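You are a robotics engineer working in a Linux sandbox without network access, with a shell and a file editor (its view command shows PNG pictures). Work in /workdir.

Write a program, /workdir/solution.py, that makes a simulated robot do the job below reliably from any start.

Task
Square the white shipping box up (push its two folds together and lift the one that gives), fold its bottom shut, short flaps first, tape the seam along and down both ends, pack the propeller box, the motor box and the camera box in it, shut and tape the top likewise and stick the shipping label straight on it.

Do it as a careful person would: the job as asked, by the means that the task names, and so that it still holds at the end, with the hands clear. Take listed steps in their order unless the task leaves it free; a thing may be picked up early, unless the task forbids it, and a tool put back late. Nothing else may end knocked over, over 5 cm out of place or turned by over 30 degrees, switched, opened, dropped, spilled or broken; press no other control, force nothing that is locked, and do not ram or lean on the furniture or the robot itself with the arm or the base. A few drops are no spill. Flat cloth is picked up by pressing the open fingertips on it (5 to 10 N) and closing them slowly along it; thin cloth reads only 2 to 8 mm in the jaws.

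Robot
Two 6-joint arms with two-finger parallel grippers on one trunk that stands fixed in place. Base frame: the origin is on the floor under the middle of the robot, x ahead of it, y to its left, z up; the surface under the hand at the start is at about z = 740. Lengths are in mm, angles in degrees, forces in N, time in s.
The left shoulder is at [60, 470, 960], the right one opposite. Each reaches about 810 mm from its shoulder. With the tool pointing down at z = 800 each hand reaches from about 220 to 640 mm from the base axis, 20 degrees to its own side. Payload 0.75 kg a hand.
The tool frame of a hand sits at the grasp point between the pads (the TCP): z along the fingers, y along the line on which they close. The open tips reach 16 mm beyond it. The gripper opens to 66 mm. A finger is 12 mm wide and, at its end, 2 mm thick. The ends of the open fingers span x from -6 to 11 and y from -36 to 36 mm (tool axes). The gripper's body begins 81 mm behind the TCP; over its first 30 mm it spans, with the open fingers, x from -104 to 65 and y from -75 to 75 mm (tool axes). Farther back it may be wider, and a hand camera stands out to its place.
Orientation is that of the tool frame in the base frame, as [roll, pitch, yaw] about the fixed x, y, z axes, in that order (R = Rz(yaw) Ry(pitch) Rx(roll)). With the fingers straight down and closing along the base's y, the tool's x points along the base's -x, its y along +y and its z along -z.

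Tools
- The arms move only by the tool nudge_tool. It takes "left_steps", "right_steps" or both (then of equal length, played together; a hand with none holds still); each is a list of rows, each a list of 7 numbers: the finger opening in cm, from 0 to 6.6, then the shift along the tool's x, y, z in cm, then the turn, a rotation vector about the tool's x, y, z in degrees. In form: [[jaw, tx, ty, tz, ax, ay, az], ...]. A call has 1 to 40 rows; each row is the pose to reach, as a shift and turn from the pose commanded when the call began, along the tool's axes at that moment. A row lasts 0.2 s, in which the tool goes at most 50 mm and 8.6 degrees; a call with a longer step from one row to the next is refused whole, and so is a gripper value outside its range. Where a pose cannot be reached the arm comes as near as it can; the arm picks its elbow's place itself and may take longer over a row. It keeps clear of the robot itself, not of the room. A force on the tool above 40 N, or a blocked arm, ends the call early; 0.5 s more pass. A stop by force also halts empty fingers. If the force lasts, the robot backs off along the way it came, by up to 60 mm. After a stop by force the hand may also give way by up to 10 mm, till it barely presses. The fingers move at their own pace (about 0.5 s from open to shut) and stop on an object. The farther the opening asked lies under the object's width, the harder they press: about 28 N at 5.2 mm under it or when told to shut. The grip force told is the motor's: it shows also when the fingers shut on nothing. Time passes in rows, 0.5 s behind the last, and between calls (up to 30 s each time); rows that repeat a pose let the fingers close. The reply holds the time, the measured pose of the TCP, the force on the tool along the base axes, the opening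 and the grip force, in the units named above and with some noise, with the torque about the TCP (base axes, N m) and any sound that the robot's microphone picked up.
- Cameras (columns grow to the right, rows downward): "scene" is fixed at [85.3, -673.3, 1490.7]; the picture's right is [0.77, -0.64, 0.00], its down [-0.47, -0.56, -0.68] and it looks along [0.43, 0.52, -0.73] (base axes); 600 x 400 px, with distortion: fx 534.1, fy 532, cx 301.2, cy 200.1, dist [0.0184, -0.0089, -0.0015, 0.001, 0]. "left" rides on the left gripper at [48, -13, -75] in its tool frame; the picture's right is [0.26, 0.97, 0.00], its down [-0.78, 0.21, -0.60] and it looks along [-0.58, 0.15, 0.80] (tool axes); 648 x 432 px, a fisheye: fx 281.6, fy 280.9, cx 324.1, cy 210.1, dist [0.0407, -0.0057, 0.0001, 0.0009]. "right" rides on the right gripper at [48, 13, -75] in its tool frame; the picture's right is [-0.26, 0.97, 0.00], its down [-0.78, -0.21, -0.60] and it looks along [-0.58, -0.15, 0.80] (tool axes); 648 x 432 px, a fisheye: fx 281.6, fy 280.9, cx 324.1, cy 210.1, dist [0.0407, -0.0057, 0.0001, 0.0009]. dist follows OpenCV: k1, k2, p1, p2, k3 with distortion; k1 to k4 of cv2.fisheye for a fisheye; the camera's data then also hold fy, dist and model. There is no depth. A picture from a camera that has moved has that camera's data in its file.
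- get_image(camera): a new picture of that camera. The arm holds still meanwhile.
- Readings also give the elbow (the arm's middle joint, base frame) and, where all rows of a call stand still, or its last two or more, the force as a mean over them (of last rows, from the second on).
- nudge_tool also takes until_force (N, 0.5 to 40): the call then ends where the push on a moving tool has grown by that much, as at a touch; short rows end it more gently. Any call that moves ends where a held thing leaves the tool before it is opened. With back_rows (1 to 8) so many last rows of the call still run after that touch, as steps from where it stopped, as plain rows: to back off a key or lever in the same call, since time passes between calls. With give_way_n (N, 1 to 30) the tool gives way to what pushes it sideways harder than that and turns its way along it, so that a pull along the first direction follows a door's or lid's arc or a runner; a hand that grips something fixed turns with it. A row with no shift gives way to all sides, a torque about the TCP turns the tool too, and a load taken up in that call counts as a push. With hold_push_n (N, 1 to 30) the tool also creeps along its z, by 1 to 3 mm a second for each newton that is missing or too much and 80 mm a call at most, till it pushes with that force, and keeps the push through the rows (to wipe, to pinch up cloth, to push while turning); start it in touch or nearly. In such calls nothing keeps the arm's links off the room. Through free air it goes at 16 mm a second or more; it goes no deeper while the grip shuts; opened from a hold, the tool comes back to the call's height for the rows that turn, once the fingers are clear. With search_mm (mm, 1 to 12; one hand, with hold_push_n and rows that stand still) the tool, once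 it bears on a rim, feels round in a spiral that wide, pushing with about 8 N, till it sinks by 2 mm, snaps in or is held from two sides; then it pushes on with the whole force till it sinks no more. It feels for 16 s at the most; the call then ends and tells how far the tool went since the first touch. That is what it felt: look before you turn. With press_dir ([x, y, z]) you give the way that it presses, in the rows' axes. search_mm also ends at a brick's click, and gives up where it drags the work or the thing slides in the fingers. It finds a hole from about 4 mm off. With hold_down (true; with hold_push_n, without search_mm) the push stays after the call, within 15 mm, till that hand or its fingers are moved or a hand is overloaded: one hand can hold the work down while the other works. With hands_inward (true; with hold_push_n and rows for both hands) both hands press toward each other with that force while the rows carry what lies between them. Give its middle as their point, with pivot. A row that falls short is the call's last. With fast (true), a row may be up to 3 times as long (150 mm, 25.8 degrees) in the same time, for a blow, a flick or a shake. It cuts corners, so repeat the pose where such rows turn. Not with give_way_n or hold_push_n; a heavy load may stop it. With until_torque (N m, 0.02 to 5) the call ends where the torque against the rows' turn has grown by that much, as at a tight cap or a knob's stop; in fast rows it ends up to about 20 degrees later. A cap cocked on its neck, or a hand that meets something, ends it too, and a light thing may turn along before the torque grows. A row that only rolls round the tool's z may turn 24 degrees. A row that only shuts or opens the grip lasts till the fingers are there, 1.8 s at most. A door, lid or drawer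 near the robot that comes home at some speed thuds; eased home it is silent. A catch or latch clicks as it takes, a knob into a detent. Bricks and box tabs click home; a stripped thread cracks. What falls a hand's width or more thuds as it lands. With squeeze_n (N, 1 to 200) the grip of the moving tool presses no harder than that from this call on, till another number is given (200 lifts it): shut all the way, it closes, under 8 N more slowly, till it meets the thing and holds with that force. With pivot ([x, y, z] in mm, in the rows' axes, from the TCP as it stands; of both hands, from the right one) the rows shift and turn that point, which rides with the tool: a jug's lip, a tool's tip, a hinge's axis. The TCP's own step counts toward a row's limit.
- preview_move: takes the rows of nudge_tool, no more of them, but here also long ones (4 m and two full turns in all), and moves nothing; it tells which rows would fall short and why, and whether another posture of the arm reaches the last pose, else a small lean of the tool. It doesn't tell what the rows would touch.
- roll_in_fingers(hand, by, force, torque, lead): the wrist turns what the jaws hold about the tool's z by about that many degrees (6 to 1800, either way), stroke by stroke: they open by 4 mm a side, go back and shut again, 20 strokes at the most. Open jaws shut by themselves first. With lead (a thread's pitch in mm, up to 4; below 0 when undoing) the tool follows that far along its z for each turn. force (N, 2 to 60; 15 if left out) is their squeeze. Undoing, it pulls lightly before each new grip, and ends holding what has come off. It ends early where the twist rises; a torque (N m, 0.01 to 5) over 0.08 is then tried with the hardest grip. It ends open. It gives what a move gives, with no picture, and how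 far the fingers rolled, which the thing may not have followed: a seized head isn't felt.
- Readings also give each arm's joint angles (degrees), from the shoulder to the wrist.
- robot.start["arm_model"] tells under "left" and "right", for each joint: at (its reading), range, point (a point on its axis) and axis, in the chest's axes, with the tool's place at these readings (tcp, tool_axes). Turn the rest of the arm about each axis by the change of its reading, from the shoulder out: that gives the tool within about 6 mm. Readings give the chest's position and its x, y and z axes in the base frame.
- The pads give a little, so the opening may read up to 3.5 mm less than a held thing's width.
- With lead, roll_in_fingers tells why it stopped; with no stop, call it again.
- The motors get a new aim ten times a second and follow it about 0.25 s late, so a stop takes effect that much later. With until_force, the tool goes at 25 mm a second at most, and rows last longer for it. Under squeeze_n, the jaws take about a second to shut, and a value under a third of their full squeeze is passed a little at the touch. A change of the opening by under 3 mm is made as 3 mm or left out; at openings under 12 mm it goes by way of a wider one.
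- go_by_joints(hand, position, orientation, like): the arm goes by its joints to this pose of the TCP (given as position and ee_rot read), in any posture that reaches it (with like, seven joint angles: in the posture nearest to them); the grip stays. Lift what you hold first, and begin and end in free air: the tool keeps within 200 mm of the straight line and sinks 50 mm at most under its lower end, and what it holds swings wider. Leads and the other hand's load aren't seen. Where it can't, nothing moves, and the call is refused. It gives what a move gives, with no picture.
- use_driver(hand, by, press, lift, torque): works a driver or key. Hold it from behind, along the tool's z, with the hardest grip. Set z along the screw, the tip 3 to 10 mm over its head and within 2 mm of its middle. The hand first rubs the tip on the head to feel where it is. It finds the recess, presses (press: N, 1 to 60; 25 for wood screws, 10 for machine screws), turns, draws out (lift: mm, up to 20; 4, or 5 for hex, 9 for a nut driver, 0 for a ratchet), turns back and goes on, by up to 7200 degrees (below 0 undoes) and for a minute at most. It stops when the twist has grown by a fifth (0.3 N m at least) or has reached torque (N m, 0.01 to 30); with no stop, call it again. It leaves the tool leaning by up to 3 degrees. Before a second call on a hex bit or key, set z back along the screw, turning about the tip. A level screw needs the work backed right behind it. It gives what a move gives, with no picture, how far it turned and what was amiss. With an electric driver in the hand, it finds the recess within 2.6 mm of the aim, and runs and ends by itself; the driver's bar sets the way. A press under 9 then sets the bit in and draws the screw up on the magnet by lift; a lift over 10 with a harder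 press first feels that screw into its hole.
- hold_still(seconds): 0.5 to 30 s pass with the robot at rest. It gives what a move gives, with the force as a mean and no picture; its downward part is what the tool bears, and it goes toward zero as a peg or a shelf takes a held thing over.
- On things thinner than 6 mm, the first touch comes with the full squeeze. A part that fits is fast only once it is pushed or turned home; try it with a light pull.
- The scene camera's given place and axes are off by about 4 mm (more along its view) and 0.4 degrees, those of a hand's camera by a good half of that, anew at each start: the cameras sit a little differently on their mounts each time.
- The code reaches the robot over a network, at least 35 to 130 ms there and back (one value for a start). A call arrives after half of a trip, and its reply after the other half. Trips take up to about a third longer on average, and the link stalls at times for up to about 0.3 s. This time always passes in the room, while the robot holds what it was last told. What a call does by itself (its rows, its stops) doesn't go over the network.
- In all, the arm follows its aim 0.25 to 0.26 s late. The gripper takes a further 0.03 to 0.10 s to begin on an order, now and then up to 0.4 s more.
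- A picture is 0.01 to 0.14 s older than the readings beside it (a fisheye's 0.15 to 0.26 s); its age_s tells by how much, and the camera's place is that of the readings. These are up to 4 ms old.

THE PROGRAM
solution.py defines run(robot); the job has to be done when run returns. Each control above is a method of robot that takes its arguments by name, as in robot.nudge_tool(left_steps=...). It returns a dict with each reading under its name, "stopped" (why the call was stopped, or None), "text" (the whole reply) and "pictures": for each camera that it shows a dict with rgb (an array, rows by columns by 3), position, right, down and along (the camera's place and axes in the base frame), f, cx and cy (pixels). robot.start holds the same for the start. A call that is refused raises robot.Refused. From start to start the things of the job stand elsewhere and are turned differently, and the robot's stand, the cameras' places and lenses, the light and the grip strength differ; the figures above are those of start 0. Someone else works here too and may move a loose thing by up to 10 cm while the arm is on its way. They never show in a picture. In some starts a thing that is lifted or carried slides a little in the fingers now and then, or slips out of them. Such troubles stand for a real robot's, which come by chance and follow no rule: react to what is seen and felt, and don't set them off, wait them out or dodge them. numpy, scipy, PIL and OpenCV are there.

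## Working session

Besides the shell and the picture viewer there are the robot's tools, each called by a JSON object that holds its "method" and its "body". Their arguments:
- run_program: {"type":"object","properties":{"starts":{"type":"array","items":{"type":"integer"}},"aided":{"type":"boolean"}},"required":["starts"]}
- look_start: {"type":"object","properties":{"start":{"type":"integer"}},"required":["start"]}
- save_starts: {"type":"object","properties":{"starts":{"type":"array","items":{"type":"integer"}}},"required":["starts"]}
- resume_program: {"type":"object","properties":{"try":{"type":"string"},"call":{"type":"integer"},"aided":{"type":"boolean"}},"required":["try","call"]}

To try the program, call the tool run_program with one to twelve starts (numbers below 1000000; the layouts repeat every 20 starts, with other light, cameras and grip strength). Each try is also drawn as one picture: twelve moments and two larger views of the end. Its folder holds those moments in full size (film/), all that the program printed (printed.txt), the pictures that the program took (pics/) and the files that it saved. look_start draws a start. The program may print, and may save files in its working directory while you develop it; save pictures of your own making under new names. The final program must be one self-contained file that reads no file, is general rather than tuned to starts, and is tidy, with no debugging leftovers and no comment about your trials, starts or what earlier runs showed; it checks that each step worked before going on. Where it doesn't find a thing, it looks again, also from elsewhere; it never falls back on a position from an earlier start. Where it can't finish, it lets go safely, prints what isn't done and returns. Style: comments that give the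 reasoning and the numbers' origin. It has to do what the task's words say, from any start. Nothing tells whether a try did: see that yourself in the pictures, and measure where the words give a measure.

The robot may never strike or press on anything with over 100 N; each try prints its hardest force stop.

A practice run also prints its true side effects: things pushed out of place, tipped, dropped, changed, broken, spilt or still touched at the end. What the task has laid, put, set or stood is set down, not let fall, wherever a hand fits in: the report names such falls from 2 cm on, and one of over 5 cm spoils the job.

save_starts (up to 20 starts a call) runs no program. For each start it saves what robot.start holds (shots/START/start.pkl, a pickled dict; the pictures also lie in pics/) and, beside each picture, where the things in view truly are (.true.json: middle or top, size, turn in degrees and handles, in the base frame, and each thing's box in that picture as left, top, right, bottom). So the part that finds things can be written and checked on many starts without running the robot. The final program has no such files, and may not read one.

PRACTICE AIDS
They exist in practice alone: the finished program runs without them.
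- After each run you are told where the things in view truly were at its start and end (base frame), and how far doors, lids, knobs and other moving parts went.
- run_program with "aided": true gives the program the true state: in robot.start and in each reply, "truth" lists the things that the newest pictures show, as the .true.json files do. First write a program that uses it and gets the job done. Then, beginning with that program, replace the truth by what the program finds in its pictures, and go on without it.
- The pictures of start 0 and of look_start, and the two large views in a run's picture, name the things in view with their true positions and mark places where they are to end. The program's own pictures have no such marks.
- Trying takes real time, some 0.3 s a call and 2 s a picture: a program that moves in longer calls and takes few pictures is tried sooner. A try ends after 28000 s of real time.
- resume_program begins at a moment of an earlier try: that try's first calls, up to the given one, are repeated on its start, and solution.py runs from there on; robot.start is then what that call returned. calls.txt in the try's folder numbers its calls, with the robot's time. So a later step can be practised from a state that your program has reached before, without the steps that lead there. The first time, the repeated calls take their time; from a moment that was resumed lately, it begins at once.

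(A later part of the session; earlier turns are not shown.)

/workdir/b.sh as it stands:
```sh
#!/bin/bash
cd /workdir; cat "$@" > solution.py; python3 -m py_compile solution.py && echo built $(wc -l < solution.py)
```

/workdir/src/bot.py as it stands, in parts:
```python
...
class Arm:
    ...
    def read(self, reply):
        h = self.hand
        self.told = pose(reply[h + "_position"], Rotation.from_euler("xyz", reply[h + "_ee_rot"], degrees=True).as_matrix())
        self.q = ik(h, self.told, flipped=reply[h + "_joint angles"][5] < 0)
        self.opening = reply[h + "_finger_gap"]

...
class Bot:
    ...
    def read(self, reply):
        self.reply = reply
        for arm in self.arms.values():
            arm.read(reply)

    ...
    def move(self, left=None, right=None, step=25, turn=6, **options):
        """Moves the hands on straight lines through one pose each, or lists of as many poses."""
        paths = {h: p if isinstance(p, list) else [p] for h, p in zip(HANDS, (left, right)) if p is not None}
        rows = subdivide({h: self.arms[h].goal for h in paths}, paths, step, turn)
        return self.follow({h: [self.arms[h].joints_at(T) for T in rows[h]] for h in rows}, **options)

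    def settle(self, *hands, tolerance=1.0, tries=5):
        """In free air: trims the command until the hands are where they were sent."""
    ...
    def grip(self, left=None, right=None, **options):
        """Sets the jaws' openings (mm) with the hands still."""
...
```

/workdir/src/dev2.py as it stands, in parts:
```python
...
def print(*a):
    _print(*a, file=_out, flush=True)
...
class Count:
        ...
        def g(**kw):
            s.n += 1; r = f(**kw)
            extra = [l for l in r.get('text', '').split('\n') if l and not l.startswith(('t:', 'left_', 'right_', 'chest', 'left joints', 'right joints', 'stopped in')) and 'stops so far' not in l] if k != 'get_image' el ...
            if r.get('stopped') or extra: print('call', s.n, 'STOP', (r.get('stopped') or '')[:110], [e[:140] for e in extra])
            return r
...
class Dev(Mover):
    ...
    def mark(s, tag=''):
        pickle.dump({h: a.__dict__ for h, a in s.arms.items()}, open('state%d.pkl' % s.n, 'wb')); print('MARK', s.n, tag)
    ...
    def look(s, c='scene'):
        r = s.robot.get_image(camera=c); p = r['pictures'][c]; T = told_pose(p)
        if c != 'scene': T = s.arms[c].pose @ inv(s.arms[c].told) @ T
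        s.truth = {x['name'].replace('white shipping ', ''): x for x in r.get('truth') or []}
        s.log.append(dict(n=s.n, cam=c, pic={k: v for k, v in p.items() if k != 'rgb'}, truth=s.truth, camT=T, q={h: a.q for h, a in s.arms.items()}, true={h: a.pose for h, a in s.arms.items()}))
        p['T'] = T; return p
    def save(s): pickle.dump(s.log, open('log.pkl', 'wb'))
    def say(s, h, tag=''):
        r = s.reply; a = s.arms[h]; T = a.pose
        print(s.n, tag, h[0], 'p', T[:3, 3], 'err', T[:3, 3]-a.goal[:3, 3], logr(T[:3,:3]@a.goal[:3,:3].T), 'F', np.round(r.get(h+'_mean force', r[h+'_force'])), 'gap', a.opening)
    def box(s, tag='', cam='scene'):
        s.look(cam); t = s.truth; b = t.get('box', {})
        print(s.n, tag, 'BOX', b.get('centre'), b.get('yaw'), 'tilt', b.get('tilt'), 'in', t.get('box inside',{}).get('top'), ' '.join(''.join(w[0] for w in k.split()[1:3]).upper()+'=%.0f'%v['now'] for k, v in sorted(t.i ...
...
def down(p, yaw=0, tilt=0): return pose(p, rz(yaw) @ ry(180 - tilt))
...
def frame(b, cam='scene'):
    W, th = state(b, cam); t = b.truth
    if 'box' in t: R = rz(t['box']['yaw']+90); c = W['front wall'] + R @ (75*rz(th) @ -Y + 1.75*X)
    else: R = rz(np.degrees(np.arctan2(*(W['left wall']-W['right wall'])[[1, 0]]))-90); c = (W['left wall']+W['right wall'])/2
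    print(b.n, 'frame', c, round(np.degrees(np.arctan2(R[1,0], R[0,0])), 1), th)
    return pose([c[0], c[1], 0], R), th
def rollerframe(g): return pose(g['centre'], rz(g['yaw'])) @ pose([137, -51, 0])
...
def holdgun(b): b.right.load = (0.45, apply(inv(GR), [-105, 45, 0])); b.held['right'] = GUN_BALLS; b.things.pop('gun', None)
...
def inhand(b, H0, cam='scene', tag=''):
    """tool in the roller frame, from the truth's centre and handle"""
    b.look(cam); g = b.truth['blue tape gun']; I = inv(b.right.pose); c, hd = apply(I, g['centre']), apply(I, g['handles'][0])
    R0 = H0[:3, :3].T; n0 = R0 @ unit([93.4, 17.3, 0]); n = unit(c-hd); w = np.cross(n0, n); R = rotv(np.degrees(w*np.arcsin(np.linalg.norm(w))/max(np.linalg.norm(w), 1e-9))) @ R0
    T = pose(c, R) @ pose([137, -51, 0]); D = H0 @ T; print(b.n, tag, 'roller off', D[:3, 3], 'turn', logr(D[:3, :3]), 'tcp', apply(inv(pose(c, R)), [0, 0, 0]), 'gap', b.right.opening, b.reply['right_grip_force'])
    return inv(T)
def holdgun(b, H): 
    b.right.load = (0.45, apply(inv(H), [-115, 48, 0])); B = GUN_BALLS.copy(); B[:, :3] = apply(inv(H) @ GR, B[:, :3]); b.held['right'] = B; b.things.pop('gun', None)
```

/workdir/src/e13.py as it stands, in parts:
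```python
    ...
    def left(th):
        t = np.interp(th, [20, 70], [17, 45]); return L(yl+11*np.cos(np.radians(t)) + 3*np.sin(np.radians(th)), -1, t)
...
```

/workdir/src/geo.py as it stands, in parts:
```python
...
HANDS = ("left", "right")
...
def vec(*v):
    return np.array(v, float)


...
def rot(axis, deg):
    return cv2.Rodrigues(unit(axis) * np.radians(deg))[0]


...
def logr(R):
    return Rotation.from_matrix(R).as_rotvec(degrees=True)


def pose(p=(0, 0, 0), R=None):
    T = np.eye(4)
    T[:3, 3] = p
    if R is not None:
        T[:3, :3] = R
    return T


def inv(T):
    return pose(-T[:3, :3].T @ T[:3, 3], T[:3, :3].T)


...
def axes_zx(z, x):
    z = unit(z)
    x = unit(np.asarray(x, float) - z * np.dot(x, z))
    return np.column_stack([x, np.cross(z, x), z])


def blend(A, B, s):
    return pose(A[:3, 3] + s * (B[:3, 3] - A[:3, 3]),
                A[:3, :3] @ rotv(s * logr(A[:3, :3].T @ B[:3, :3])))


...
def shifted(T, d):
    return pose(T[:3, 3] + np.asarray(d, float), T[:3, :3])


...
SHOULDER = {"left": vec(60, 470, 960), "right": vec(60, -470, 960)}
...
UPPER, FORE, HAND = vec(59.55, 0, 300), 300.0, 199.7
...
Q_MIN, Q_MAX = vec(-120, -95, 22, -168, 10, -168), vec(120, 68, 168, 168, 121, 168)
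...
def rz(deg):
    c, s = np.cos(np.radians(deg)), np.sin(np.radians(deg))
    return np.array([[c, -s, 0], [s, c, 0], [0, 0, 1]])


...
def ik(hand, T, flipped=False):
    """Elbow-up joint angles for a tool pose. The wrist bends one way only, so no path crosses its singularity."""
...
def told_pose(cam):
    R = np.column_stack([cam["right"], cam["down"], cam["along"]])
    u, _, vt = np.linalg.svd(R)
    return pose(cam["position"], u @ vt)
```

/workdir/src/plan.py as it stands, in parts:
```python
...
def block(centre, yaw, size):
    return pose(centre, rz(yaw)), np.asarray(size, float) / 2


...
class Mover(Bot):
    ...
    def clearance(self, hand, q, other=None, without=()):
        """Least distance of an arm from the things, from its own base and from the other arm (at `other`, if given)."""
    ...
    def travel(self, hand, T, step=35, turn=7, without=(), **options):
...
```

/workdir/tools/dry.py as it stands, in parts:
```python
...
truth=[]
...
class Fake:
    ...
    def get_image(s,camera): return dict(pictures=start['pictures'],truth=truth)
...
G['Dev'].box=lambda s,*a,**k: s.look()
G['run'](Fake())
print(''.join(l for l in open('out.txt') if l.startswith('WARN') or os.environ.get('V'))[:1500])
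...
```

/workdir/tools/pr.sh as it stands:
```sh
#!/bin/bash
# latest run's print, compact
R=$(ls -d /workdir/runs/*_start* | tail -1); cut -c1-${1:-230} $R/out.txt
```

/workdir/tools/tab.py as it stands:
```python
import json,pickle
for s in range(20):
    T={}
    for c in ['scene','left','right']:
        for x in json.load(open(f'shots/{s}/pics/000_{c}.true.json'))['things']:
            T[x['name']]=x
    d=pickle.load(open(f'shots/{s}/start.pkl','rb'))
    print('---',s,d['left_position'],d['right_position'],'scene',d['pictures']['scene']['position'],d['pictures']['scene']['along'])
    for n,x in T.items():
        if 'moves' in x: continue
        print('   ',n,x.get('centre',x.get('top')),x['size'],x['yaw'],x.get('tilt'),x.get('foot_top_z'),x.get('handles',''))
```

```bash
cd /workdir
python3 tools/tab.py | cut -c1-220
cat > tools/reach.py <<'E'
import numpy as np, itertools
exec(open('/workdir/src/geo.py').read())
def lean(az, t): return rz(az) @ vec(np.sin(np.radians(t)), 0, -np.cos(np.radians(t)))
def tipx(p, z, x, xo=3.5, yo=0):
    R = axes_zx(z, x); return pose(np.asarray(p, float) - R @ [xo, yo, 16], R)
def gunpose(p, az, phi):
    t = rz(az) @ X
    return pose(p, np.column_stack([-Z, -t, np.cross(Z, t)]) @ rz(-phi))
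def grasp(x, z, tau, flip=True): return pose([x-137, 34.0, z], axes_zx(lean(0, tau), X if flip else -X))
def marg(h, T):
    q = ik(h, T); d = np.linalg.norm(T[:3,3]-T[:3,2]*HAND-SHOULDER[h])
    return min((q-Q_MIN).min(), (Q_MAX-q).min(), (592-d)/2), q
E
cat > /tmp/s.py <<'E'
exec(open('/workdir/tools/reach.py').read())
def groups(zt):
    G={}
    G['sL']=[('left',tipx([20,110-h+33,zt-4.5+z],lean(0,12),-X)) for h,z in((-30,60),(48,10),(48,-38))]
    G['sR']=[('right',tipx([20,-(110-h+33),zt-4.5+z],lean(0,12),-X)) for h,z in((-30,60),(48,10),(48,-38))]
    for nm,sd in(('A',1),('B',-1)):
      for h,s in(('left',1),('right',-1)):
        G['l'+nm+h[0]]=[(h,tipx([-s*sd*x,s*y,zt+z],rot(Y,-s*sd*t)@lean(-90*s,38),-s*Y)) for x,y,z,t in((105,-5,66,15),(15,12,3,0))]
    G['K']=[('left',tipx([0,85,zt+3],lean(-90,38),-Y,9))]
    for nm,H in(('n0',grasp(-39,4,0,False)),('n20',grasp(-42,4,20,False)),('f0',grasp(-39,4,0)),('f35',grasp(-44,4,35))):
        G[nm]=[('right',gunpose([0,y,zt+z],90,-p)@H) for y,z,p in((-150,-55,-25),(-125,-55,-25),(-120,15,-10),(0,15,20),(110,15,55),(125,-55,60),(140,-55,25))]
    return G
G=[groups(916.5),groups(844.5)]
print(' '*14,' '.join('%4s'%k for k in G[0]))
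for xc in(300,410):
  for yc in(0,-70,-140):
    for psi in(0,30,50,70,90):
        F=pose([xc,yc,0],rz(psi)); print('%4d %4d %3d '%(xc,yc,psi),' '.join('%4d'%min(marg(h,F@T)[0] for g in G for h,T in g[k]) for k in G[0]))
E
python3 /tmp/s.py
```

```text
--- 0 [331.6, 124.4, 1038.4] [335.5, -249.7, 1073.4] scene [  85.3 -673.3 1490.7] [ 0.4344  0.5238 -0.7328]
    white shipping box [444.0, -165.0, 742.0] [220.0, 101.0, 4.0] -98.0 0 [740.0, 743.0] 
    propeller box [374.0, 52.0, 755.0] [140.0, 44.0, 30.0] -94.0 0 [740.0, 770.0] 
    white shipping box inside [400.0, -158.0, 818.0] [208.0, 138.0] -98.0 None None 
    motor box [264.0, 161.0, 760.0] [52.0, 52.0, 40.0] 46.0 0 [740.0, 780.0] 
    camera box [236.0, -9.0, 757.0] [70.0, 48.0, 34.0] -100.0 0 [740.0, 774.0] 
    shipping label [492.0, 113.0, 815.0] [76.0, 114.0, 0.0] -78.0 0 [814.0, 816.0] 
    label feeder [518.0, 119.0, 777.0] [120.0, 118.0, 75.0] -78.0 0 [740.0, 815.0] 
--- 1 [331.2, 125.9, 1042.5] [352.4, -225.7, 1073.9] scene [ 149.4 -714.2 1585.5] [ 0.3074  0.5203 -0.7967]
    white shipping box [346.0, -149.0, 742.0] [220.0, 101.0, 4.0] -60.0 0 [740.0, 743.0] 
    propeller box [339.0, 127.0, 755.0] [140.0, 44.0, 30.0] -83.0 0 [740.0, 770.0] 
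    white shipping box inside [307.0, -171.0, 818.0] [208.0, 138.0] -60.0 None None 
    motor box [257.0, 23.0, 760.0] [52.0, 52.0, 40.0] 11.0 0 [740.0, 780.0] 
    camera box [233.0, 169.0, 757.0] [70.0, 48.0, 34.0] -111.0 0 [740.0, 774.0] 
    shipping label [504.0, 105.0, 815.0] [76.0, 114.0, 0.0] -96.0 0 [814.0, 816.0] 
    label feeder [530.0, 102.0, 777.0] [120.0, 118.0, 75.0] -96.0 0 [740.0, 815.0] 
    blue tape gun [388.0, -489.0, 769.0] [307.0, 125.0, 58.0] 13.0 0 [740.0, 798.0] [[301.0, -527.0, 769.0]]
--- 2 [374.7, 185.5, 1013.1] [404.6, -196.9, 984.3] scene [  -2.1  -22.  1705.1] [ 0.3326 -0.0359 -0.9424]
    white shipping box [327.0, -126.0, 742.0] [220.0, 101.0, 4.0] -94.0 0 [740.0, 743.0] 
    propeller box [381.0, 82.0, 755.0] [140.0, 44.0, 30.0] -83.0 0 [740.0, 770.0] 
    white shipping box inside [283.0, -123.0, 818.0] [208.0, 138.0] -94.0 None None 
    motor box [258.0, 96.0, 760.0] [52.0, 52.0, 40.0] -87.0 0 [740.0, 780.0] 
    camera box [317.0, 213.0, 757.0] [70.0, 48.0, 34.0] -154.0 0 [740.0, 774.0] 
    shipping label [489.0, 138.0, 815.0] [76.0, 114.0, 0.0] -85.0 0 [814.0, 816.0] 
    leaflet [611.0, -175.0, 873.0] [420.0, 193.0, 265.0] -95.0 0 [740.0, 1005.0] 
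    label feeder [515.0, 140.0, 777.0] [120.0, 118.0, 75.0] -85.0 0 [740.0, 815.0] 
--- 3 [325.7, 138.5, 1044.2] [405.0, -197.5, 994.8] scene [ 135.2  692.4 1340.3] [ 0.2703 -0.7474 -0.6069]
    white shipping box [305.0, -140.0, 742.0] [220.0, 101.0, 4.0] -87.0 0 [740.0, 743.0] 
    propeller box [365.0, 80.0, 755.0] [140.0, 44.0, 30.0] -74.0 0 [740.0, 770.0] 
    white shipping box inside [261.0, -143.0, 818.0] [208.0, 138.0] -87.0 None None 
    motor box [236.0, 114.0, 760.0] [52.0, 52.0, 40.0] 98.0 0 [740.0, 780.0] 
    camera box [264.0, 275.0, 757.0] [70.0, 48.0, 34.0] 118.0 0 [740.0, 774.0] 
    shipping label [487.0, 36.0, 815.0] [76.0, 114.0, 0.0] -115.0 0 [814.0, 816.0] 
    label feeder [511.0, 25.0, 777.0] [120.0, 118.0, 75.0] -115.0 0 [740.0, 815.0] 
    leaflet [723.0, -142.0, 873.0] [420.0, 193.0, 265.0] -87.0 0 [740.0, 1005.0] 
--- 4 [352.3, 36.4, 989.1] [403.3, -333.4, 995.9] scene [  141.1 -1079.3  1642.9] [ 0.2631  0.6883 -0.676 ]
    white shipping box [436.0, -221.0, 742.0] [220.0, 101.0, 4.0] -79.0 0 [740.0, 743.0] 
    propeller box [444.0, -9.0, 755.0] [140.0, 44.0, 30.0] -91.0 0 [740.0, 770.0] 
    white shipping box inside [392.0, -229.0, 818.0] [208.0, 138.0] -79.0 None None 
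    motor box [323.0, -36.0, 760.0] [52.0, 52.0, 40.0] -28.0 0 [740.0, 780.0] 
    camera box [382.0, 144.0, 757.0] [70.0, 48.0, 34.0] -2.0 0 [740.0, 774.0] 
    shipping label [527.0, 34.0, 815.0] [76.0, 114.0, 0.0] -80.0 0 [814.0, 816.0] 
    label feeder [553.0, 38.0, 777.0] [120.0, 118.0, 75.0] -80.0 0 [740.0, 815.0] 
--- 5 [338.6, 286.9, 1063.5] [354.4, -18.5, 1026.8] scene [-276.3  516.7 1377.2] [ 0.6491 -0.5325 -0.5432]
    white shipping box [354.0, -49.0, 742.0] [220.0, 101.0, 4.0] -104.0 0 [740.0, 743.0] 
    propeller box [299.0, 381.0, 755.0] [140.0, 44.0, 30.0] 26.0 0 [740.0, 770.0] 
    white shipping box inside [311.0, -38.0, 818.0] [208.0, 138.0] -104.0 None None 
    motor box [392.0, 268.0, 760.0] [52.0, 52.0, 40.0] -111.0 0 [740.0, 780.0] 
    camera box [293.0, 171.0, 757.0] [70.0, 48.0, 34.0] -177.0 0 [740.0, 774.0] 
    shipping label [509.0, 235.0, 815.0] [76.0, 114.0, 0.0] -55.0 0 [814.0, 816.0] 
    label feeder [530.0, 250.0, 777.0] [120.0, 118.0, 75.0] -55.0 0 [740.0, 815.0] 
    leaflet [640.0, -97.0, 873.0] [420.0, 193.0, 265.0] -77.0 0 [740.0, 1005.0] 
--- 6 [343.9, 85.7, 1005.0] [439.3, -328.8, 1046.6] scene [ -81.1  332.4 1473.6] [ 0.4349 -0.5572 -0.7074]
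    white shipping box [333.0, -180.0, 742.0] [220.0, 101.0, 4.0] -90.0 0 [740.0, 743.0] 
    propeller box [343.0, 55.0, 755.0] [140.0, 44.0, 30.0] -88.0 0 [740.0, 770.0] 
    white shipping box inside [288.0, -180.0, 818.0] [208.0, 138.0] -90.0 None None 
    motor box [505.0, -34.0, 760.0] [52.0, 52.0, 40.0] -49.0 0 [740.0, 780.0] 
    camera box [242.0, 68.0, 757.0] [70.0, 48.0, 34.0] -156.0 0 [740.0, 774.0] 
    shipping label [465.0, 85.0, 815.0] [76.0, 114.0, 0.0] -90.0 0 [814.0, 816.0] 
    label feeder [491.0, 85.0, 777.0] [120.0, 118.0, 75.0] -90.0 0 [740.0, 815.0] 
    blue tape gun [369.0, -566.0, 769.0] [307.0, 125.0, 58.0] 10.0 0 [740.0, 798.0] [[280.0, -599.0, 769.0]]
    leaflet [724.0, -245.0, 873.0] [420.0, 193.0, 265.0] -90.0 0 [740.0, 1005.0] 
--- 7 [326.3, 137.5, 1002.9] [263.3, -121.3, 1073.9] scene [ 332.6  664.4 1339.5] [ 0.1289 -0.7959 -0.5916]
    white shipping box [454.0, -161.0, 742.0] [220.0, 101.0, 4.0] -95.0 0 [740.0, 743.0] 
    propeller box [427.0, 211.0, 755.0] [140.0, 44.0, 30.0] 77.0 0 [740.0, 770.0] 
    white shipping box inside [410.0, -158.0, 818.0] [208.0, 138.0] -95.0 None None 
    motor box [344.0, 76.0, 760.0] [52.0, 52.0, 40.0] 71.0 0 [740.0, 780.0] 
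    camera box [475.0, 31.0, 757.0] [70.0, 48.0, 34.0] 91.0 0 [740.0, 774.0] 
    shipping label [573.0, 65.0, 815.0] [76.0, 114.0, 0.0] -77.0 0 [814.0, 816.0] 
    label feeder [599.0, 71.0, 777.0] [120.0, 118.0, 75.0] -77.0 0 [740.0, 815.0] 
    green clip-in battery [430.0, 447.0, 754.0] [30.0, 70.0, 28.0] -90.0 0 [740.0, 768.0] 
    nose camera [331.0, 480.0, 750.0] [24.0, 33.0, 21.0] -90.0 0 [740.0, 761.0] 
--- 8 [338.7, 100.9, 983.8] [369.9, -195.4, 980.2] scene [-133.5 -861.4 2182. ] [ 0.3772  0.4474 -0.8109]
    propeller box [348.0, 80.0, 755.0] [140.0, 44.0, 30.0] 86.0 0 [740.0, 770.0] 
    motor box [265.0, -60.0, 760.0] [52.0, 52.0, 40.0] -88.0 0 [740.0, 780.0] 
    camera box [428.0, 229.0, 757.0] [70.0, 48.0, 34.0] 127.0 0 [740.0, 774.0] 
    shipping label [558.0, 184.0, 815.0] [76.0, 114.0, 0.0] -55.0 0 [814.0, 816.0] 
    label feeder [580.0, 199.0, 777.0] [120.0, 118.0, 75.0] -55.0 0 [740.0, 815.0] 
    blue tape gun [417.0, -511.0, 769.0] [307.0, 125.0, 58.0] 21.0 0 [740.0, 798.0] [[336.0, -562.0, 769.0]]
    leaflet [772.0, -201.0, 873.0] [420.0, 193.0, 265.0] -94.0 0 [740.0, 1005.0] 
--- 9 [343.4, 85.3, 1011.4] [322.8, -145.1, 1036.6] scene [-106.8  850.3 2098.2] [ 0.292  -0.5674 -0.7699]
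    white shipping box [366.0, -142.0, 742.0] [220.0, 101.0, 4.0] -84.0 0 [740.0, 743.0] 
    propeller box [367.0, 82.0, 755.0] [140.0, 44.0, 30.0] 20.0 0 [740.0, 770.0] 
    white shipping box inside [321.0, -147.0, 818.0] [208.0, 138.0] -84.0 None None 
    motor box [561.0, 10.0, 760.0] [52.0, 52.0, 40.0] -155.0 0 [740.0, 780.0] 
    camera box [345.0, 231.0, 757.0] [70.0, 48.0, 34.0] 178.0 0 [740.0, 774.0] 
    shipping label [559.0, 162.0, 815.0] [76.0, 114.0, 0.0] -102.0 0 [814.0, 816.0] 
    label feeder [584.0, 156.0, 777.0] [120.0, 118.0, 75.0] -102.0 0 [740.0, 815.0] 
--- 10 [280.1, 75.9, 1063.0] [379.1, -263.1, 988.8] scene [-112.8  498.5 1820.9] [ 0.3759 -0.5183 -0.7681]
    white shipping box [383.0, -180.0, 742.0] [220.0, 101.0, 4.0] -90.0 0 [740.0, 743.0] 
    propeller box [393.0, 55.0, 755.0] [140.0, 44.0, 30.0] -88.0 0 [740.0, 770.0] 
    white shipping box inside [338.0, -180.0, 818.0] [208.0, 138.0] -90.0 None None 
    motor box [300.0, 5.0, 760.0] [52.0, 52.0, 40.0] -86.0 0 [740.0, 780.0] 
    camera box [284.0, 125.0, 757.0] [70.0, 48.0, 34.0] -41.0 0 [740.0, 774.0] 
    shipping label [515.0, 85.0, 815.0] [76.0, 114.0, 0.0] -90.0 0 [814.0, 816.0] 
    blue tape gun [419.0, -566.0, 769.0] [307.0, 125.0, 58.0] 10.0 0 [740.0, 798.0] [[330.0, -599.0, 769.0]]
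    label feeder [541.0, 85.0, 777.0] [120.0, 118.0, 75.0] -90.0 0 [740.0, 815.0] 
--- 11 [373.4, 189.4, 1002.8] [343.7, -86.2, 1007.6] scene [  81.3  415.6 1585.6] [ 0.3396 -0.4987 -0.7975]
    white shipping box [384.0, -74.0, 742.0] [220.0, 101.0, 4.0] -92.0 0 [740.0, 743.0] 
    propeller box [470.0, 111.0, 755.0] [140.0, 44.0, 30.0] -1.0 0 [740.0, 770.0] 
    white shipping box inside [340.0, -72.0, 818.0] [208.0, 138.0] -92.0 None None 
    motor box [461.0, 289.0, 760.0] [52.0, 52.0, 40.0] -112.0 0 [740.0, 780.0] 
    camera box [367.0, 239.0, 757.0] [70.0, 48.0, 34.0] 75.0 0 [740.0, 774.0] 
    shipping label [556.0, 244.0, 815.0] [76.0, 114.0, 0.0] -102.0 0 [814.0, 816.0] 
    label feeder [582.0, 239.0, 777.0] [120.0, 118.0, 75.0] -102.0 0 [740.0, 815.0] 
    green clip-in battery [430.0, 547.0, 754.0] [30.0, 70.0, 28.0] -90.0 0 [740.0, 768.0] 
--- 12 [336.8, 110.1, 1042.4] [350.6, -227.9, 1057.0] scene [ 268.  -731.7 1560.9] [ 0.1912  0.5745 -0.7958]
    white shipping box [426.0, -163.0, 742.0] [220.0, 101.0, 4.0] -102.0 0 [740.0, 743.0] 
    propeller box [340.0, 55.0, 755.0] [140.0, 44.0, 30.0] -86.0 0 [740.0, 770.0] 
    white shipping box inside [382.0, -153.0, 818.0] [208.0, 138.0] -102.0 None None 
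    motor box [247.0, -7.0, 760.0] [52.0, 52.0, 40.0] 165.0 0 [740.0, 780.0] 
    camera box [247.0, 118.0, 757.0] [70.0, 48.0, 34.0] -103.0 0 [740.0, 774.0] 
    shipping label [432.0, 171.0, 815.0] [76.0, 114.0, 0.0] -105.0 0 [814.0, 816.0] 
    label feeder [458.0, 164.0, 777.0] [120.0, 118.0, 75.0] -105.0 0 [740.0, 815.0] 
--- 13 [280.9, 72.5, 1052.2] [392.0, -251.2, 994.1] scene [ 292.8 -819.  1415.5] [ 0.1795  0.6925 -0.6988]
    white shipping box [433.0, -180.0, 742.0] [220.0, 101.0, 4.0] -90.0 0 [740.0, 743.0] 
    propeller box [443.0, 55.0, 755.0] [140.0, 44.0, 30.0] -88.0 0 [740.0, 770.0] 
    white shipping box inside [388.0, -180.0, 818.0] [208.0, 138.0] -90.0 None None 
    motor box [368.0, 25.0, 760.0] [52.0, 52.0, 40.0] -44.0 0 [740.0, 780.0] 
    camera box [364.0, 189.0, 757.0] [70.0, 48.0, 34.0] 174.0 0 [740.0, 774.0] 
    shipping label [565.0, 85.0, 815.0] [76.0, 114.0, 0.0] -90.0 0 [814.0, 816.0] 
--- 14 [334.6, 116.2, 1016.5] [392.5, -143.3, 975.2] scene [-355.7  904.2 1946.4] [ 0.4619 -0.5827 -0.6686]
    propeller box [443.0, 187.0, 755.0] [140.0, 44.0, 30.0] -87.0 0 [740.0, 770.0] 
    white shipping box inside [388.0, -123.0, 818.0] [208.0, 138.0] -109.0 None None 
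    motor box [370.0, 142.0, 760.0] [52.0, 52.0, 40.0] -103.0 0 [740.0, 780.0] 
    camera box [352.0, 235.0, 757.0] [70.0, 48.0, 34.0] -54.0 0 [740.0, 774.0] 
    shipping label [584.0, 156.0, 815.0] [76.0, 114.0, 0.0] -101.0 0 [814.0, 816.0] 
    label feeder [609.0, 151.0, 777.0] [120.0, 118.0, 75.0] -101.0 0 [740.0, 815.0] 
    leaflet [759.0, -183.0, 873.0] [420.0, 193.0, 265.0] -91.0 0 [740.0, 1005.0] 
    blue tape gun [481.0, -514.0, 769.0] [307.0, 125.0, 58.0] -4.0 0 [740.0, 798.0] [[387.0, -524.0, 769.0]]
--- 15 [270.1, 106.8, 1073.8] [371.0, -193.4, 1018.6] scene [ 165.6 -611.6 1581.2] [ 0.2758  0.4961 -0.8233]
    white shipping box [363.0, -177.0, 742.0] [220.0, 101.0, 4.0] -84.0 0 [740.0, 743.0] 
    propeller box [348.0, 50.0, 755.0] [140.0, 44.0, 30.0] -148.0 0 [740.0, 770.0] 
    white shipping box inside [318.0, -181.0, 818.0] [208.0, 138.0] -84.0 None None 
    motor box [378.0, 251.0, 760.0] [52.0, 52.0, 40.0] 81.0 0 [740.0, 780.0] 
    camera box [276.0, 218.0, 757.0] [70.0, 48.0, 34.0] 157.0 0 [740.0, 774.0] 
    shipping label [519.0, 150.0, 815.0] [76.0, 114.0, 0.0] -69.0 0 [814.0, 816.0] 
--- 16 [328.0, 134.3, 1061.8] [371.2, -192.8, 1015.0] scene [ 144.9 -865.8 1433.5] [ 0.1972  0.7405 -0.6425]
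    white shipping box [268.0, -135.0, 742.0] [220.0, 101.0, 4.0] -85.0 0 [740.0, 743.0] 
    propeller box [319.0, 203.0, 755.0] [140.0, 44.0, 30.0] 20.0 0 [740.0, 770.0] 
    white shipping box inside [224.0, -139.0, 818.0] [208.0, 138.0] -85.0 None None 
    motor box [366.0, 47.0, 760.0] [52.0, 52.0, 40.0] -63.0 0 [740.0, 780.0] 
    camera box [246.0, 84.0, 757.0] [70.0, 48.0, 34.0] -117.0 0 [740.0, 774.0] 
    shipping label [539.0, 61.0, 815.0] [76.0, 114.0, 0.0] -104.0 0 [814.0, 816.0] 
--- 17 [377.2, 179.9, 973.9] [385.0, -163.2, 972.1] scene [  49.5  586.9 1868.5] [ 0.2732 -0.5025 -0.8202]
    white shipping box [424.0, -123.0, 742.0] [220.0, 101.0, 4.0] -94.0 0 [740.0, 743.0] 
    propeller box [468.0, 99.0, 755.0] [140.0, 44.0, 30.0] -77.0 0 [740.0, 770.0] 
    white shipping box inside [379.0, -120.0, 818.0] [208.0, 138.0] -94.0 None None 
    motor box [343.0, 87.0, 760.0] [52.0, 52.0, 40.0] 97.0 0 [740.0, 780.0] 
    camera box [447.0, 239.0, 757.0] [70.0, 48.0, 34.0] 53.0 0 [740.0, 774.0] 
    shipping label [559.0, 136.0, 815.0] [76.0, 114.0, 0.0] -85.0 0 [814.0, 816.0] 
    label feeder [585.0, 138.0, 777.0] [120.0, 118.0, 75.0] -85.0 0 [740.0, 815.0] 
    green clip-in battery [430.0, 497.0, 754.0] [30.0, 70.0, 28.0] -90.0 0 [740.0, 768.0] 
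--- 18 [351.3, 44.6, 1009.0] [400.2, -291.1, 1032.6] scene [-206.1  831.5 2039.8] [ 0.3237 -0.6037 -0.7286]
    white shipping box [329.0, -228.0, 742.0] [220.0, 101.0, 4.0] -108.0 0 [740.0, 743.0] 
    propeller box [343.0, -44.0, 755.0] [140.0, 44.0, 30.0] 21.0 0 [740.0, 770.0] 
    white shipping box inside [287.0, -214.0, 818.0] [208.0, 138.0] -108.0 None None 
    motor box [221.0, -29.0, 760.0] [52.0, 52.0, 40.0] 99.0 0 [740.0, 780.0] 
    camera box [371.0, 141.0, 757.0] [70.0, 48.0, 34.0] 17.0 0 [740.0, 774.0] 
    shipping label [495.0, 66.0, 815.0] [76.0, 114.0, 0.0] -55.0 0 [814.0, 816.0] 
    label feeder [516.0, 81.0, 777.0] [120.0, 118.0, 75.0] -55.0 0 [740.0, 815.0] 
    leaflet [666.0, -277.0, 873.0] [420.0, 193.0, 265.0] -104.0 0 [740.0, 1005.0] 
--- 19 [346.4, 72.5, 1016.9] [421.8, -296.2, 974.3] scene [-115.7  233.9 1384.7] [ 0.6379 -0.446  -0.6278]
    white shipping box [488.0, -228.0, 742.0] [220.0, 101.0, 4.0] -82.0 0 [740.0, 743.0] 
    propeller box [526.0, 59.0, 755.0] [140.0, 44.0, 30.0] 62.0 0 [740.0, 770.0] 
    white shipping box inside [444.0, -234.0, 818.0] [208.0, 138.0] -82.0 None None 
    motor box [366.0, -2.0, 760.0] [52.0, 52.0, 40.0] -138.0 0 [740.0, 780.0] 
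    camera box [384.0, 172.0, 757.0] [70.0, 48.0, 34.0] 84.0 0 [740.0, 774.0] 
    shipping label [635.0, 107.0, 815.0] [76.0, 114.0, 0.0] -82.0 0 [814.0, 816.0] 
    blue tape gun [529.0, -589.0, 769.0] [307.0, 125.0, 58.0] 28.0 0 [740.0, 798.0] [[455.0, -648.0, 769.0]]
    label feeder [661.0, 111.0, 777.0] [120.0, 118.0, 75.0] -82.0 0 [740.0, 815.0] 
                 sL   sR  lAl  lAr  lBl  lBr    K   n0  n20   f0  f35
 300    0   0    37   37    0   18   18    0   18  -70 -101  -70 -124
 300    0  30    39   35    0  -23   -7   23   -6   -7  -34   -7  -59
 300    0  50    36   23   15  -48   -7   29   14    4    6    4   -3
 300    0  70    15   -3   -2  -65    9   13   34   -2   -4   -3    7
 300    0  90    -4  -28  -31  -76   30  -10   31  -10   -6  -10  -25
 300  -70   0    29   30   -2   20    0    0   17  -35  -66  -35  -89
 300  -70  30    28   28    7    0    0   27    0  -10   -5  -10  -25
 300  -70  50    22   31   -4  -23    4   37   19   16   14   16   13
 300  -70  70     9   18  -36  -39   16   28   33    5   -9  -11    2
 300  -70  90   -10   -5  -64  -47   21   13   18  -10   -9  -10  -10
 300 -140   0     3   23   -3   23  -26    0   18   -6  -32   -6  -55
 300 -140  30     0   22   -5   18   -3   26    7   -4    3   -4    9
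 300 -140  50   -10   26  -37   -1   14   36   25    8   11    8   11
 300 -140  70   -23   31  -69  -14   10   30   21    9    0  -11    0
 300 -140  90   -40   15  -98  -20  -11   18  -15   -9   -8   -9   -7
 410    0   0    29   29    9  -19  -19    9   30  -77 -108  -77 -132
 410    0  30    30   12    1  -63    7   23    0  -11  -31  -11  -57
 410    0  50    28  -15   11  -85   -2   -1    5    2    9    2    4
 410    0  70    20  -42  -13  -99    8  -25   26   -8   -1   -8  -21
 410    0  90     5  -66  -44 -106   22  -47   31  -35  -55  -35  -73
 410  -70   0     6   36   14   -1  -39    8   29  -43  -74  -43  -98
 410  -70  30     8   30   -8  -43   -2   31   -2   -8   -2   -8  -22
 410  -70  50     2    2  -13  -63   -9   18   13   -7    3   -7   13
 410  -70  70   -10  -23  -46  -75   15   -5   31  -10    6  -10  -11
 410  -70  90   -24  -45  -76  -80    7  -24   12  -22  -42  -22  -60
 410 -140   0   -21   29    3   12  -61   11   24  -15  -40  -15  -64
 410 -140  30   -20   32  -14  -25  -13   36  -11    8    9    8   11
 410 -140  50   -27   17  -45  -43   -1   28   21   -4   -3   -4    7
 410 -140  70   -39  -10  -78  -53   -4   12   13   -6    2   -6   -6
 410 -140  90   -55  -27 -109  -55  -24   -5  -21  -13  -33  -13  -50
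```

```bash
cd /workdir
python3 - <<'E'
s=open('src/dev2.py').read()
s=s.replace("r = s.robot.get_image(camera=c); p","r = s.robot.get_image(camera=c); s.read(r); p")
s=s.replace("    b.look(cam); g = b.truth['blue tape gun']; I = inv(b.right.pose); c, hd","    b.look(cam); g = b.truth['blue tape gun']; I = inv(b.right.pose); c, hd")
s=s.replace("""    if 'box' in t: R = rz(t['box']['yaw']+90); c = W['front wall'] + R @ (75*rz(th) @ -Y + 1.75*X)""","""    if 'box' in t: R = rz(t['box']['yaw']+90); c = W['front wall'] + R @ (75*rz(th) @ -Y + 1.75*X + 3*Y)""")
open('src/dev2.py','w').write(s)
E
cat > src/acts0.py <<'E'
def both(f, *a): return dict(left=f(1, *a), right=f(-1, *a))
def boxblocks(b, F, top): b.things['box'] = [(F @ pose([0, 0, (top+740)/2]), vec(80, 115, (top-740)/2))]
def crease_short(b, F, zt, gap_=31):
    def P(s, h, z): return F @ tipx([20, s*(110-h+33), zt-4+z], lean(0, 12), -X)
    def arc(s, A, r=52): return [P(s, r*np.sin(np.radians(a))-np.interp(a, [0, 60, 90], [20, 8, 6]), r*np.cos(np.radians(a))+3.5*np.sin(np.radians(a))) for a in A]
    b.left.jaw = b.right.jaw = 66
    for h, s in zip(HANDS, (1, -1)): b.travel(h, P(s, -32, 100))
    b.move(**both(P, -32, 55)); b.move(**both(arc, np.arange(0, 91, 7.5)))
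    h = 33+gap_/2-3.5; b.move(**both(P, h, -38), step=8); b.grip(gap_, gap_); b.box('pinch'); b.grip(66, 66); b.move(**both(P, h, 100), step=15); b.box('rest')
def fold_long(b, F, zt, a0=0):
    def S(s, a, r=60, out=0):   # s=+1: left hand on the +x flap
        a_ = np.radians(a); off = np.interp(a, [0, 60, 90], [8, 6, 3.5]) + out
        p = vec(s*(75 - r*np.sin(a_) + off*np.cos(a_)), s*4, zt + r*np.cos(a_) + off*np.sin(a_))
        return F @ tipx(p, rot(Y, s*np.interp(a, [0, 90], [18, 10])) @ lean(-90*s, 35), -s*Y)
    def Fo(s, a): return F[:3, :3] @ (np.interp(a, [0, 30, 90], [0, 7, 9]) * vec(-s*np.cos(np.radians(a)), 0, -np.sin(np.radians(a))))
    b.left.jaw = b.right.jaw = 0
    for h, s in zip(HANDS, (1, -1)): b.travel(h, S(s, 0, 66, out=22))
    b.move(**both(S, 0, 60, 3))
    for top in (20, 55, 92):
        A = np.linspace(a0, top, 7); b.move(left=[S(1, a) for a in A], right=[S(-1, a) for a in A], push={'left': Fo(1, top), 'right': Fo(-1, top)}); b.box(top); a0 = top
        print('clear', b.clearance('left', b.left.q, None, ['box']))
    A = np.arange(90, 19, -10); b.move(left=[S(1, a) for a in A], right=[S(-1, a) for a in A]); b.box('rest')
def hold_flaps(b, F, zt):
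    K = lambda z: F @ tipx([0, 85, zt+z], lean(-90, 38), -Y, 9)
    b.left.jaw = 62; b.travel('left', K(85)); b.move(left=K(62)); b.settle('left'); b.move(left=K(25), step=8, push={'left': -14*Z}); b.box('half')
    b.left.jaw = 40; b.move(left=K(3.5), step=5, push={'left': -20*Z}); b.box('held'); b.say('left')
def fetch_gun(b, H):
    b.right.jaw = 38; b.travel('right', down([400, -570, 930], 5)); b.look('right'); P = rollerframe(b.truth['blue tape gun']) @ H
    b.travel('right', shifted(P, [0, 0, 70])); b.settle('right'); b.move(right=P, step=10, keep_trim=True); b.settle('right'); b.grip(right=0)
    holdgun(b, H); b.move(right=shifted(P, [0, 0, 100]), step=12); inhand(b, H, 'right')
E
cat > src/e24.py <<'E'
def run(robot):
    b = Dev(robot, state=('030_start10', 121)); F, th = frame(b); boxblocks(b, F, 991); b.things['gun'] = [block([421, -575, 769], 7, [307, 125, 58])]
    def P(s, F, z): return F @ pose([0, s*111.75, z], axes_zx(-Z, -X))
    b.move(**both(P, F, 1030)); b.move(**both(P, F, 962), step=12); b.grip(0, 0); b.move(**both(P, F, 977), step=6)
    F2 = pose([335, -75, 0], rz(50)); L = [blend(F, F2, s) for s in np.linspace(0, 1, 14)[1:]]
    b.move(left=[P(1, f, 977) for f in L], right=[P(-1, f, 977) for f in L]); b.move(**both(P, F2, 962), step=5); b.grip(50, 50); b.move(**both(P, F2, 1030))
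    F, th = frame(b) if not DRY else (F2, 0); boxblocks(b, F, 991); b.mark('turned')
    crease_short(b, F, 916.5, 38); b.mark('short')
    F, th = frame(b) if not DRY else (F2, 0); fold_long(b, F, 916.5); b.mark('long'); b.save()
    F, th = frame(b) if not DRY else (F2, 0); boxblocks(b, F, 972)
    H = grasp(-44, 4, 35); fetch_gun(b, H); b.mark('gun'); hold_flaps(b, F, 916.5); boxblocks(b, F, 921)
    F, th = frame(b) if not DRY else (F2, 0)
    b.travel('right', F @ gunpose([0, -145, 865], 90, 20) @ H, step=25, turn=5); b.settle('right'); inhand(b, H); b.mark('near'); b.save()
E
echo "DRY = False" >> src/dev2.py; sed -i "s/^G\['run'\](Fake())/G['DRY']=True; G['run'](Fake())/" tools/dry.py
./b.sh src/geo.py src/bot.py src/plan.py src/dev2.py src/acts0.py src/e24.py; python3 tools/dry.py runs/030_start10 | tail -30
```

```text
built 604Traceback (most recent call last):
  File "/workdir/tools/dry.py", line 29, in <module>
    G['DRY']=True; G['run'](Fake())
                   ~~~~~~~~^^^^^^^^
  File "<string>", line 600, in run
  File "<string>", line 578, in fold_long
  File "<string>", line 439, in travel
GiveUp: the left arm cannot reach [392.  18. 993.] [-52.  19.  85.  -8.  40. 173.]
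```

```bash
cd /workdir; python3 - <<'E'
s=open('src/acts0.py').read()
s=s.replace("""        return F @ tipx(p, rot(Y, s*np.interp(a, [0, 90], [18, 10])) @ lean(-90*s, 35), -s*Y)""","""        az = 215 if s > 0 else 0
        return F @ tipx(p, lean(az, np.interp(a, [0, 90], [35, 30])), -rz(az) @ X, 0)""").replace("s*4, zt + r","0, zt + r")
s=s.replace("lean(-90, 38), -Y, 9)","lean(-90, 38), Y, -2)")
open('src/acts0.py','w').write(s)
E
./b.sh src/geo.py src/bot.py src/plan.py src/dev2.py src/acts0.py src/e24.py; V=1 python3 tools/dry.py runs/030_start10 | tail -30
```

```text
built 605
122 frame [352.7 -84.4 866. ] 0.0 87.4
MARK 130 turned
MARK 140 short
clear 27.828031502687836
clear -44.50801351100374
clear -59.11922556969113
MARK 151 long
158  roller off [  -0.1   -0.4 -100. ] turn [ 0.  -0.  -0.1] tcp [-44.  -17.1 104. ] gap 49.7 0.1
MARK 158 gun
164  l [-77.  20.  97.  42.  38. -58.]
167  roller off [ 55.5 264.8 183.7] turn [-13.5  73.1  41.8] tcp [ 194.8 -121.5 -364.9] gap 49.7 0.1
MARK 167 near

left [ -77.   14.   25.  -25.   38. -123.] [-45.  46.  97.  42. 116.  62.]
right [-35. -17.  60. -11.  23. -68.] [ 61.  26. 143. 110.  94.  82.]
```

```bash
cd /workdir; sed -i 's/np.interp(a, \[0, 90\], \[35, 30\])/np.interp(a, [0, 90], [42, 52])/' src/acts0.py; ./b.sh src/geo.py src/bot.py src/plan.py src/dev2.py src/acts0.py src/e24.py; V=1 python3 tools/dry.py runs/030_start10 | tail -30
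```

```text
built 605
122 frame [352.7 -84.4 866. ] 0.0 87.4
MARK 130 turned
MARK 140 short
clear 81.98680358726759
clear 31.81343532067104
WARN 147 right [ 59.  -1. 127. -55.   8.  60.] [ 59.  -0. 128. -71.   7.  76.] [315. -99. 948.]
clear 3.00303236820211
WARN 149 right [  59.    3.  129. -121.    8.  126.] [ 59.   1. 128. -92.   6.  96.] [316. -97. 941.]
MARK 151 long
158  roller off [  -0.1   -0.4 -100. ] turn [ 0.  -0.  -0.1] tcp [-44.  -17.1 104. ] gap 49.7 0.1
MARK 158 gun
164  l [-77.  20.  97.  42.  38. -58.]
167  roller off [ 55.5 264.8 183.7] turn [-13.5  73.1  41.8] tcp [ 194.8 -121.5 -364.9] gap 49.7 0.1
MARK 167 near

left [ -77.   13.   25.  -56.   38. -123.] [-44.  46.  97.  42. 116.  88.]
right [ -35.  -20.   60. -124.    6.  -68.] [ 62.  26. 143. 110.  94. 129.]
```

```bash
cd /workdir; sed -i 's/az = 215 if s > 0 else 0/az = 215 if s > 0 else 35/' src/acts0.py; ./b.sh src/geo.py src/bot.py src/plan.py src/dev2.py src/acts0.py src/e24.py; V=1 python3 tools/dry.py runs/030_start10 | tail -30
```

```text
built 605
122 frame [352.7 -84.4 866. ] 0.0 87.4
MARK 130 turned
MARK 140 short
clear 78.75868855941957
clear 40.859316506933624
clear 17.866355745263675
MARK 151 long
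158  roller off [  -0.1   -0.4 -100. ] turn [ 0.  -0.  -0.1] tcp [-44.  -17.1 104. ] gap 49.7 0.1
MARK 158 gun
164  l [-77.  20.  97.  42.  38. -58.]
167  roller off [ 55.5 264.8 183.7] turn [-13.5  73.1  41.8] tcp [ 194.8 -121.5 -364.9] gap 49.7 0.1
MARK 167 near

left [ -77.   13.   25.  -56.   38. -123.] [-44.  46.  97.  42. 116.  88.]
right [ -35.  -18.   60.    1.   23. -111.] [ 44.  26. 143. 110.  94.  82.]
```

{"method": "resume_program", "body": {"try": "030_start10", "call": 121, "aided": true}}

```text
start 10: the program crashed; ended at 339 s after 1 calls; force stops 0; side effects: none; picture: runs/038_start10/film.png
truly, at the start (base frame, mm): white shipping box middle [383.0, -180.0, 742.0], turned -90.0 degrees; propeller box middle [393.0, 55.0, 755.0], turned -88.0 degrees; white shipping box inside top [338.0, -180.0, 818.0], turned -90.0 degrees; motor box middle [300.0, 5.0, 760.0], turned -86.0 degrees; camera box middle [284.0, 125.0, 757.0], turned -41.0 degrees; shipping label middle [515.0, 85.0, 815.0], turned -90.0 degrees; white shipping box back wall middle [383.0, -330.0, 751.0], turned to 178.0 degrees (shut 90.0, open 0.0); white shipping box back bottom flap middle [294.0, -330.0, 751.0], turned to 0.0 degrees (shut 90.0, open 0.0); white shipping box back top flap middle [472.0, -330.0, 751.0], turned to 0.0 degrees (shut 90.0, open 0.0); white shipping box left wall middle [383.0, -145.0, 748.0], turned to 2.0 degrees (shut 90.0, open 0.0); white shipping box front bottom flap middle [294.0, -180.0, 742.0], turned to 0.0 degrees (shut 90.0, open 0.0); white shipping box front top flap middle [472.0, -180.0, 742.0], turned to 0.0 degrees (shut 90.0, open 0.0); white shipping box left bottom flap middle [298.0, -145.0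, 748.0], turned to 0.0 degrees (shut 90.0, open 0.0); white shipping box left top flap middle [468.0, -145.0, 748.0], turned to 0.0 degrees (shut 90.0, open 0.0); blue tape gun middle [419.0, -566.0, 769.0], turned 10.0 degrees; label feeder middle [541.0, 85.0, 777.0], turned -90.0 degrees
truly, at the end (base frame, mm): white shipping box middle [274.0, -86.0, 866.0], turned -89.0 degrees; propeller box middle [400.0, 288.0, 755.0], turned -90.0 degrees; white shipping box inside top [351.0, -84.0, 911.0], turned -89.0 degrees; motor box middle [270.0, 201.0, 760.0], turned -90.0 degrees; camera box middle [270.0, 289.0, 757.0], turned 0.0 degrees; shipping label middle [515.0, 85.0, 815.0], turned -90.0 degrees; white shipping box right bottom flap middle [353.0, -199.0, 951.0], turned to -0.2 degrees (shut 90.0, open 0.0); white shipping box left bottom flap middle [348.0, 25.0, 951.0], turned to -0.3 degrees (shut 90.0, open 0.0); white shipping box front bottom flap middle [274.0, -86.0, 955.0], turned to 0.1 degrees (shut 90.0, open 0.0); white shipping box back bottom flap middle [427.0, -88.0, 955.0], turned to 0.4 degrees (shut 90.0, open 0.0); white shipping box right wall middle [353.0, -199.0, 866.0], turned to 87.8 degrees (shut 90.0, open 0.0); white shipping box left wall middle [348.0, 25.0, 866.0], turned to 87.8 degrees (shut 90.0, open 0.0); white shipping box back wall middle [428.0, -88.0, 866.0], turned to 92.2 degrees (shut 90.0, open 0.0); white shipping box right top flap middle [353.0, -199.0, 782.0], turned to -0.0 degrees (shut 90.0, open 0.0); white shipping box left top flap middle [348.0, 25.0, 782.0], turned to 0.0 degrees (shut 90.0, open 0.0); white shipping box front top flap middle [275.0, -86.0, 778.0], turned to 1.3 degrees (shut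 90.0, open 0.0)
truly, parts that move: white shipping box back wall turns from 90 (shut) to 0 (open) degrees: 178 at the start, 92.2 to 178 on the way, 92.2 at the end; white shipping box back bottom flap turns from 90 (shut) to 0 (open) degrees: 0 at the start, 0 to 0.4 on the way, 0.4 at the end; white shipping box back top flap turns from 90 (shut) to 0 (open) degrees: 0 at the start, 0 to 0 on the way, 0 at the end; white shipping box left wall turns from 90 (shut) to 0 (open) degrees: 2 at the start, 2 to 87.8 on the way, 87.8 at the end; white shipping box front bottom flap turns from 90 (shut) to 0 (open) degrees: 0 at the start, 0 to 0.1 on the way, 0.1 at the end; white shipping box front top flap turns from 90 (shut) to 0 (open) degrees: 0 at the start, 0 to 1.3 on the way, 1.3 at the end; white shipping box left bottom flap turns from 90 (shut) to 0 (open) degrees: 0 at the start, -0.3 to 0 on the way, -0.3 at the end; white shipping box left top flap turns from 90 (shut) to 0 (open) degrees: 0 at the start, 0 to 0 on the way, 0 at the end
Traceback (most recent call last):
  File "solution.py", line 594, in run
    b = Dev(robot, state=('030_start10', 121)); F, th = frame(b); boxblocks(b, F, 991); b.things['gun'] = [block([421, -575, 769], 7, [307, 125, 58])]
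                                                        ~~~~~^^^
  File "solution.py", line 537, in frame
    W, th = state(b, cam); t = b.truth
            ~~~~~^^^^^^^^
  File "solution.py", line 534, in state
    b.look(cam); t = b.truth; th = ang(b); W = {k[4:] or 'front wall': np.array(v['centre'], float) for k, v in t.items() if k.endswith('wall') or k == 'box'}
    ~~~~~~^^^^^
  File "solution.py", line 489, in look
    r = s.robot.get_image(camera=c); s.read(r); p = r['pictures'][c]; T = told_pose(p)
                                     ~~~~~~^^^
  File "solution.py", line 241, in read
    arm.read(reply)
    ~~~~~~~~^^^^^^^
  File "solution.py", line 192, in read
    self.told = pose(reply[h + "_position"], Rotation.from_euler("xyz", reply[h + "_ee_rot"], degrees=True).as_matrix())
                     ~~~~~^^^^^^^^^^^^^^^^^
KeyError: 'left_position'
```

```bash
cd /workdir; tools/pr.sh 170
```

```text
(no output)
```

```bash
cd /workdir; python3 - <<'E'
import pickle,numpy as np
exec(open('src/geo.py').read())
for k in (0,10,13):
    s=pickle.load(open('shots/%d/start.pkl'%k,'rb'))
    for h in HANDS:
        T=pose(s[h+'_position'],Rotation.from_euler('xyz',s[h+'_ee_rot'],degrees=True).as_matrix()); M=inv(T)@told_pose(s['pictures'][h]); print(h,M[:3,3].round(2),logr(M[:3,:3]).round(2))
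print({k:v for k,v in s['pictures']['left'].items() if k!='rgb'}); print(s.keys())
E
python3 - <<'E'
s=open('/workdir/src/dev2.py').read()
s=s.replace("r = s.robot.get_image(camera=c); s.read(r); p","r = s.robot.get_image(camera=c); p")
open('/workdir/src/dev2.py','w').write(s)
E
./b.sh src/geo.py src/bot.py src/plan.py src/dev2.py src/acts0.py src/e24.py
```

```text
left [ 48.76 -12.51 -75.81] [-31.08 -23.96  72.49]
right [ 47.33  12.9  -75.64] [-25.61 -33.39 100.84]
left [ 48.3  -13.11 -75.59] [-31.23 -24.1   72.44]
right [ 47.43  12.79 -75.16] [-25.73 -33.45 100.74]
left [ 47.71 -11.66 -75.72] [-31.19 -24.07  72.39]
right [ 47.51  12.64 -75.28] [-25.77 -33.4  100.83]
{'position': array([ 233.7,   60. , 1128.1]), 'right': array([-0.2546,  0.9669,  0.0127]), 'down': array([0.7792, 0.1974, 0.5948]), 'along': array([ 0.5727,  0.1613, -0.8038]), 'f': 281.6, 'cx': 324.1, 'cy': 210.1, 'fy': 280.9, 'dist': array([ 0.0407, -0.0057,  0.0001,  0.0009]), 'model': 'fisheye', 'age_s': 0.199}
dict_keys(['stopped', 'text', 't', 'left_position', 'left_ee_rot', 'left_force', 'left_moment', 'left_finger_gap', 'left_grip_force', 'left_joint angles', 'left_elbow', 'right_position', 'right_ee_rot', 'right_force', 'right_moment', 'right_finger_gap', 'right_grip_force', 'right_joint angles', 'right_elbow', 'chest position', 'chest axes', 'pictures', 'arm_model'])
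built 605
```

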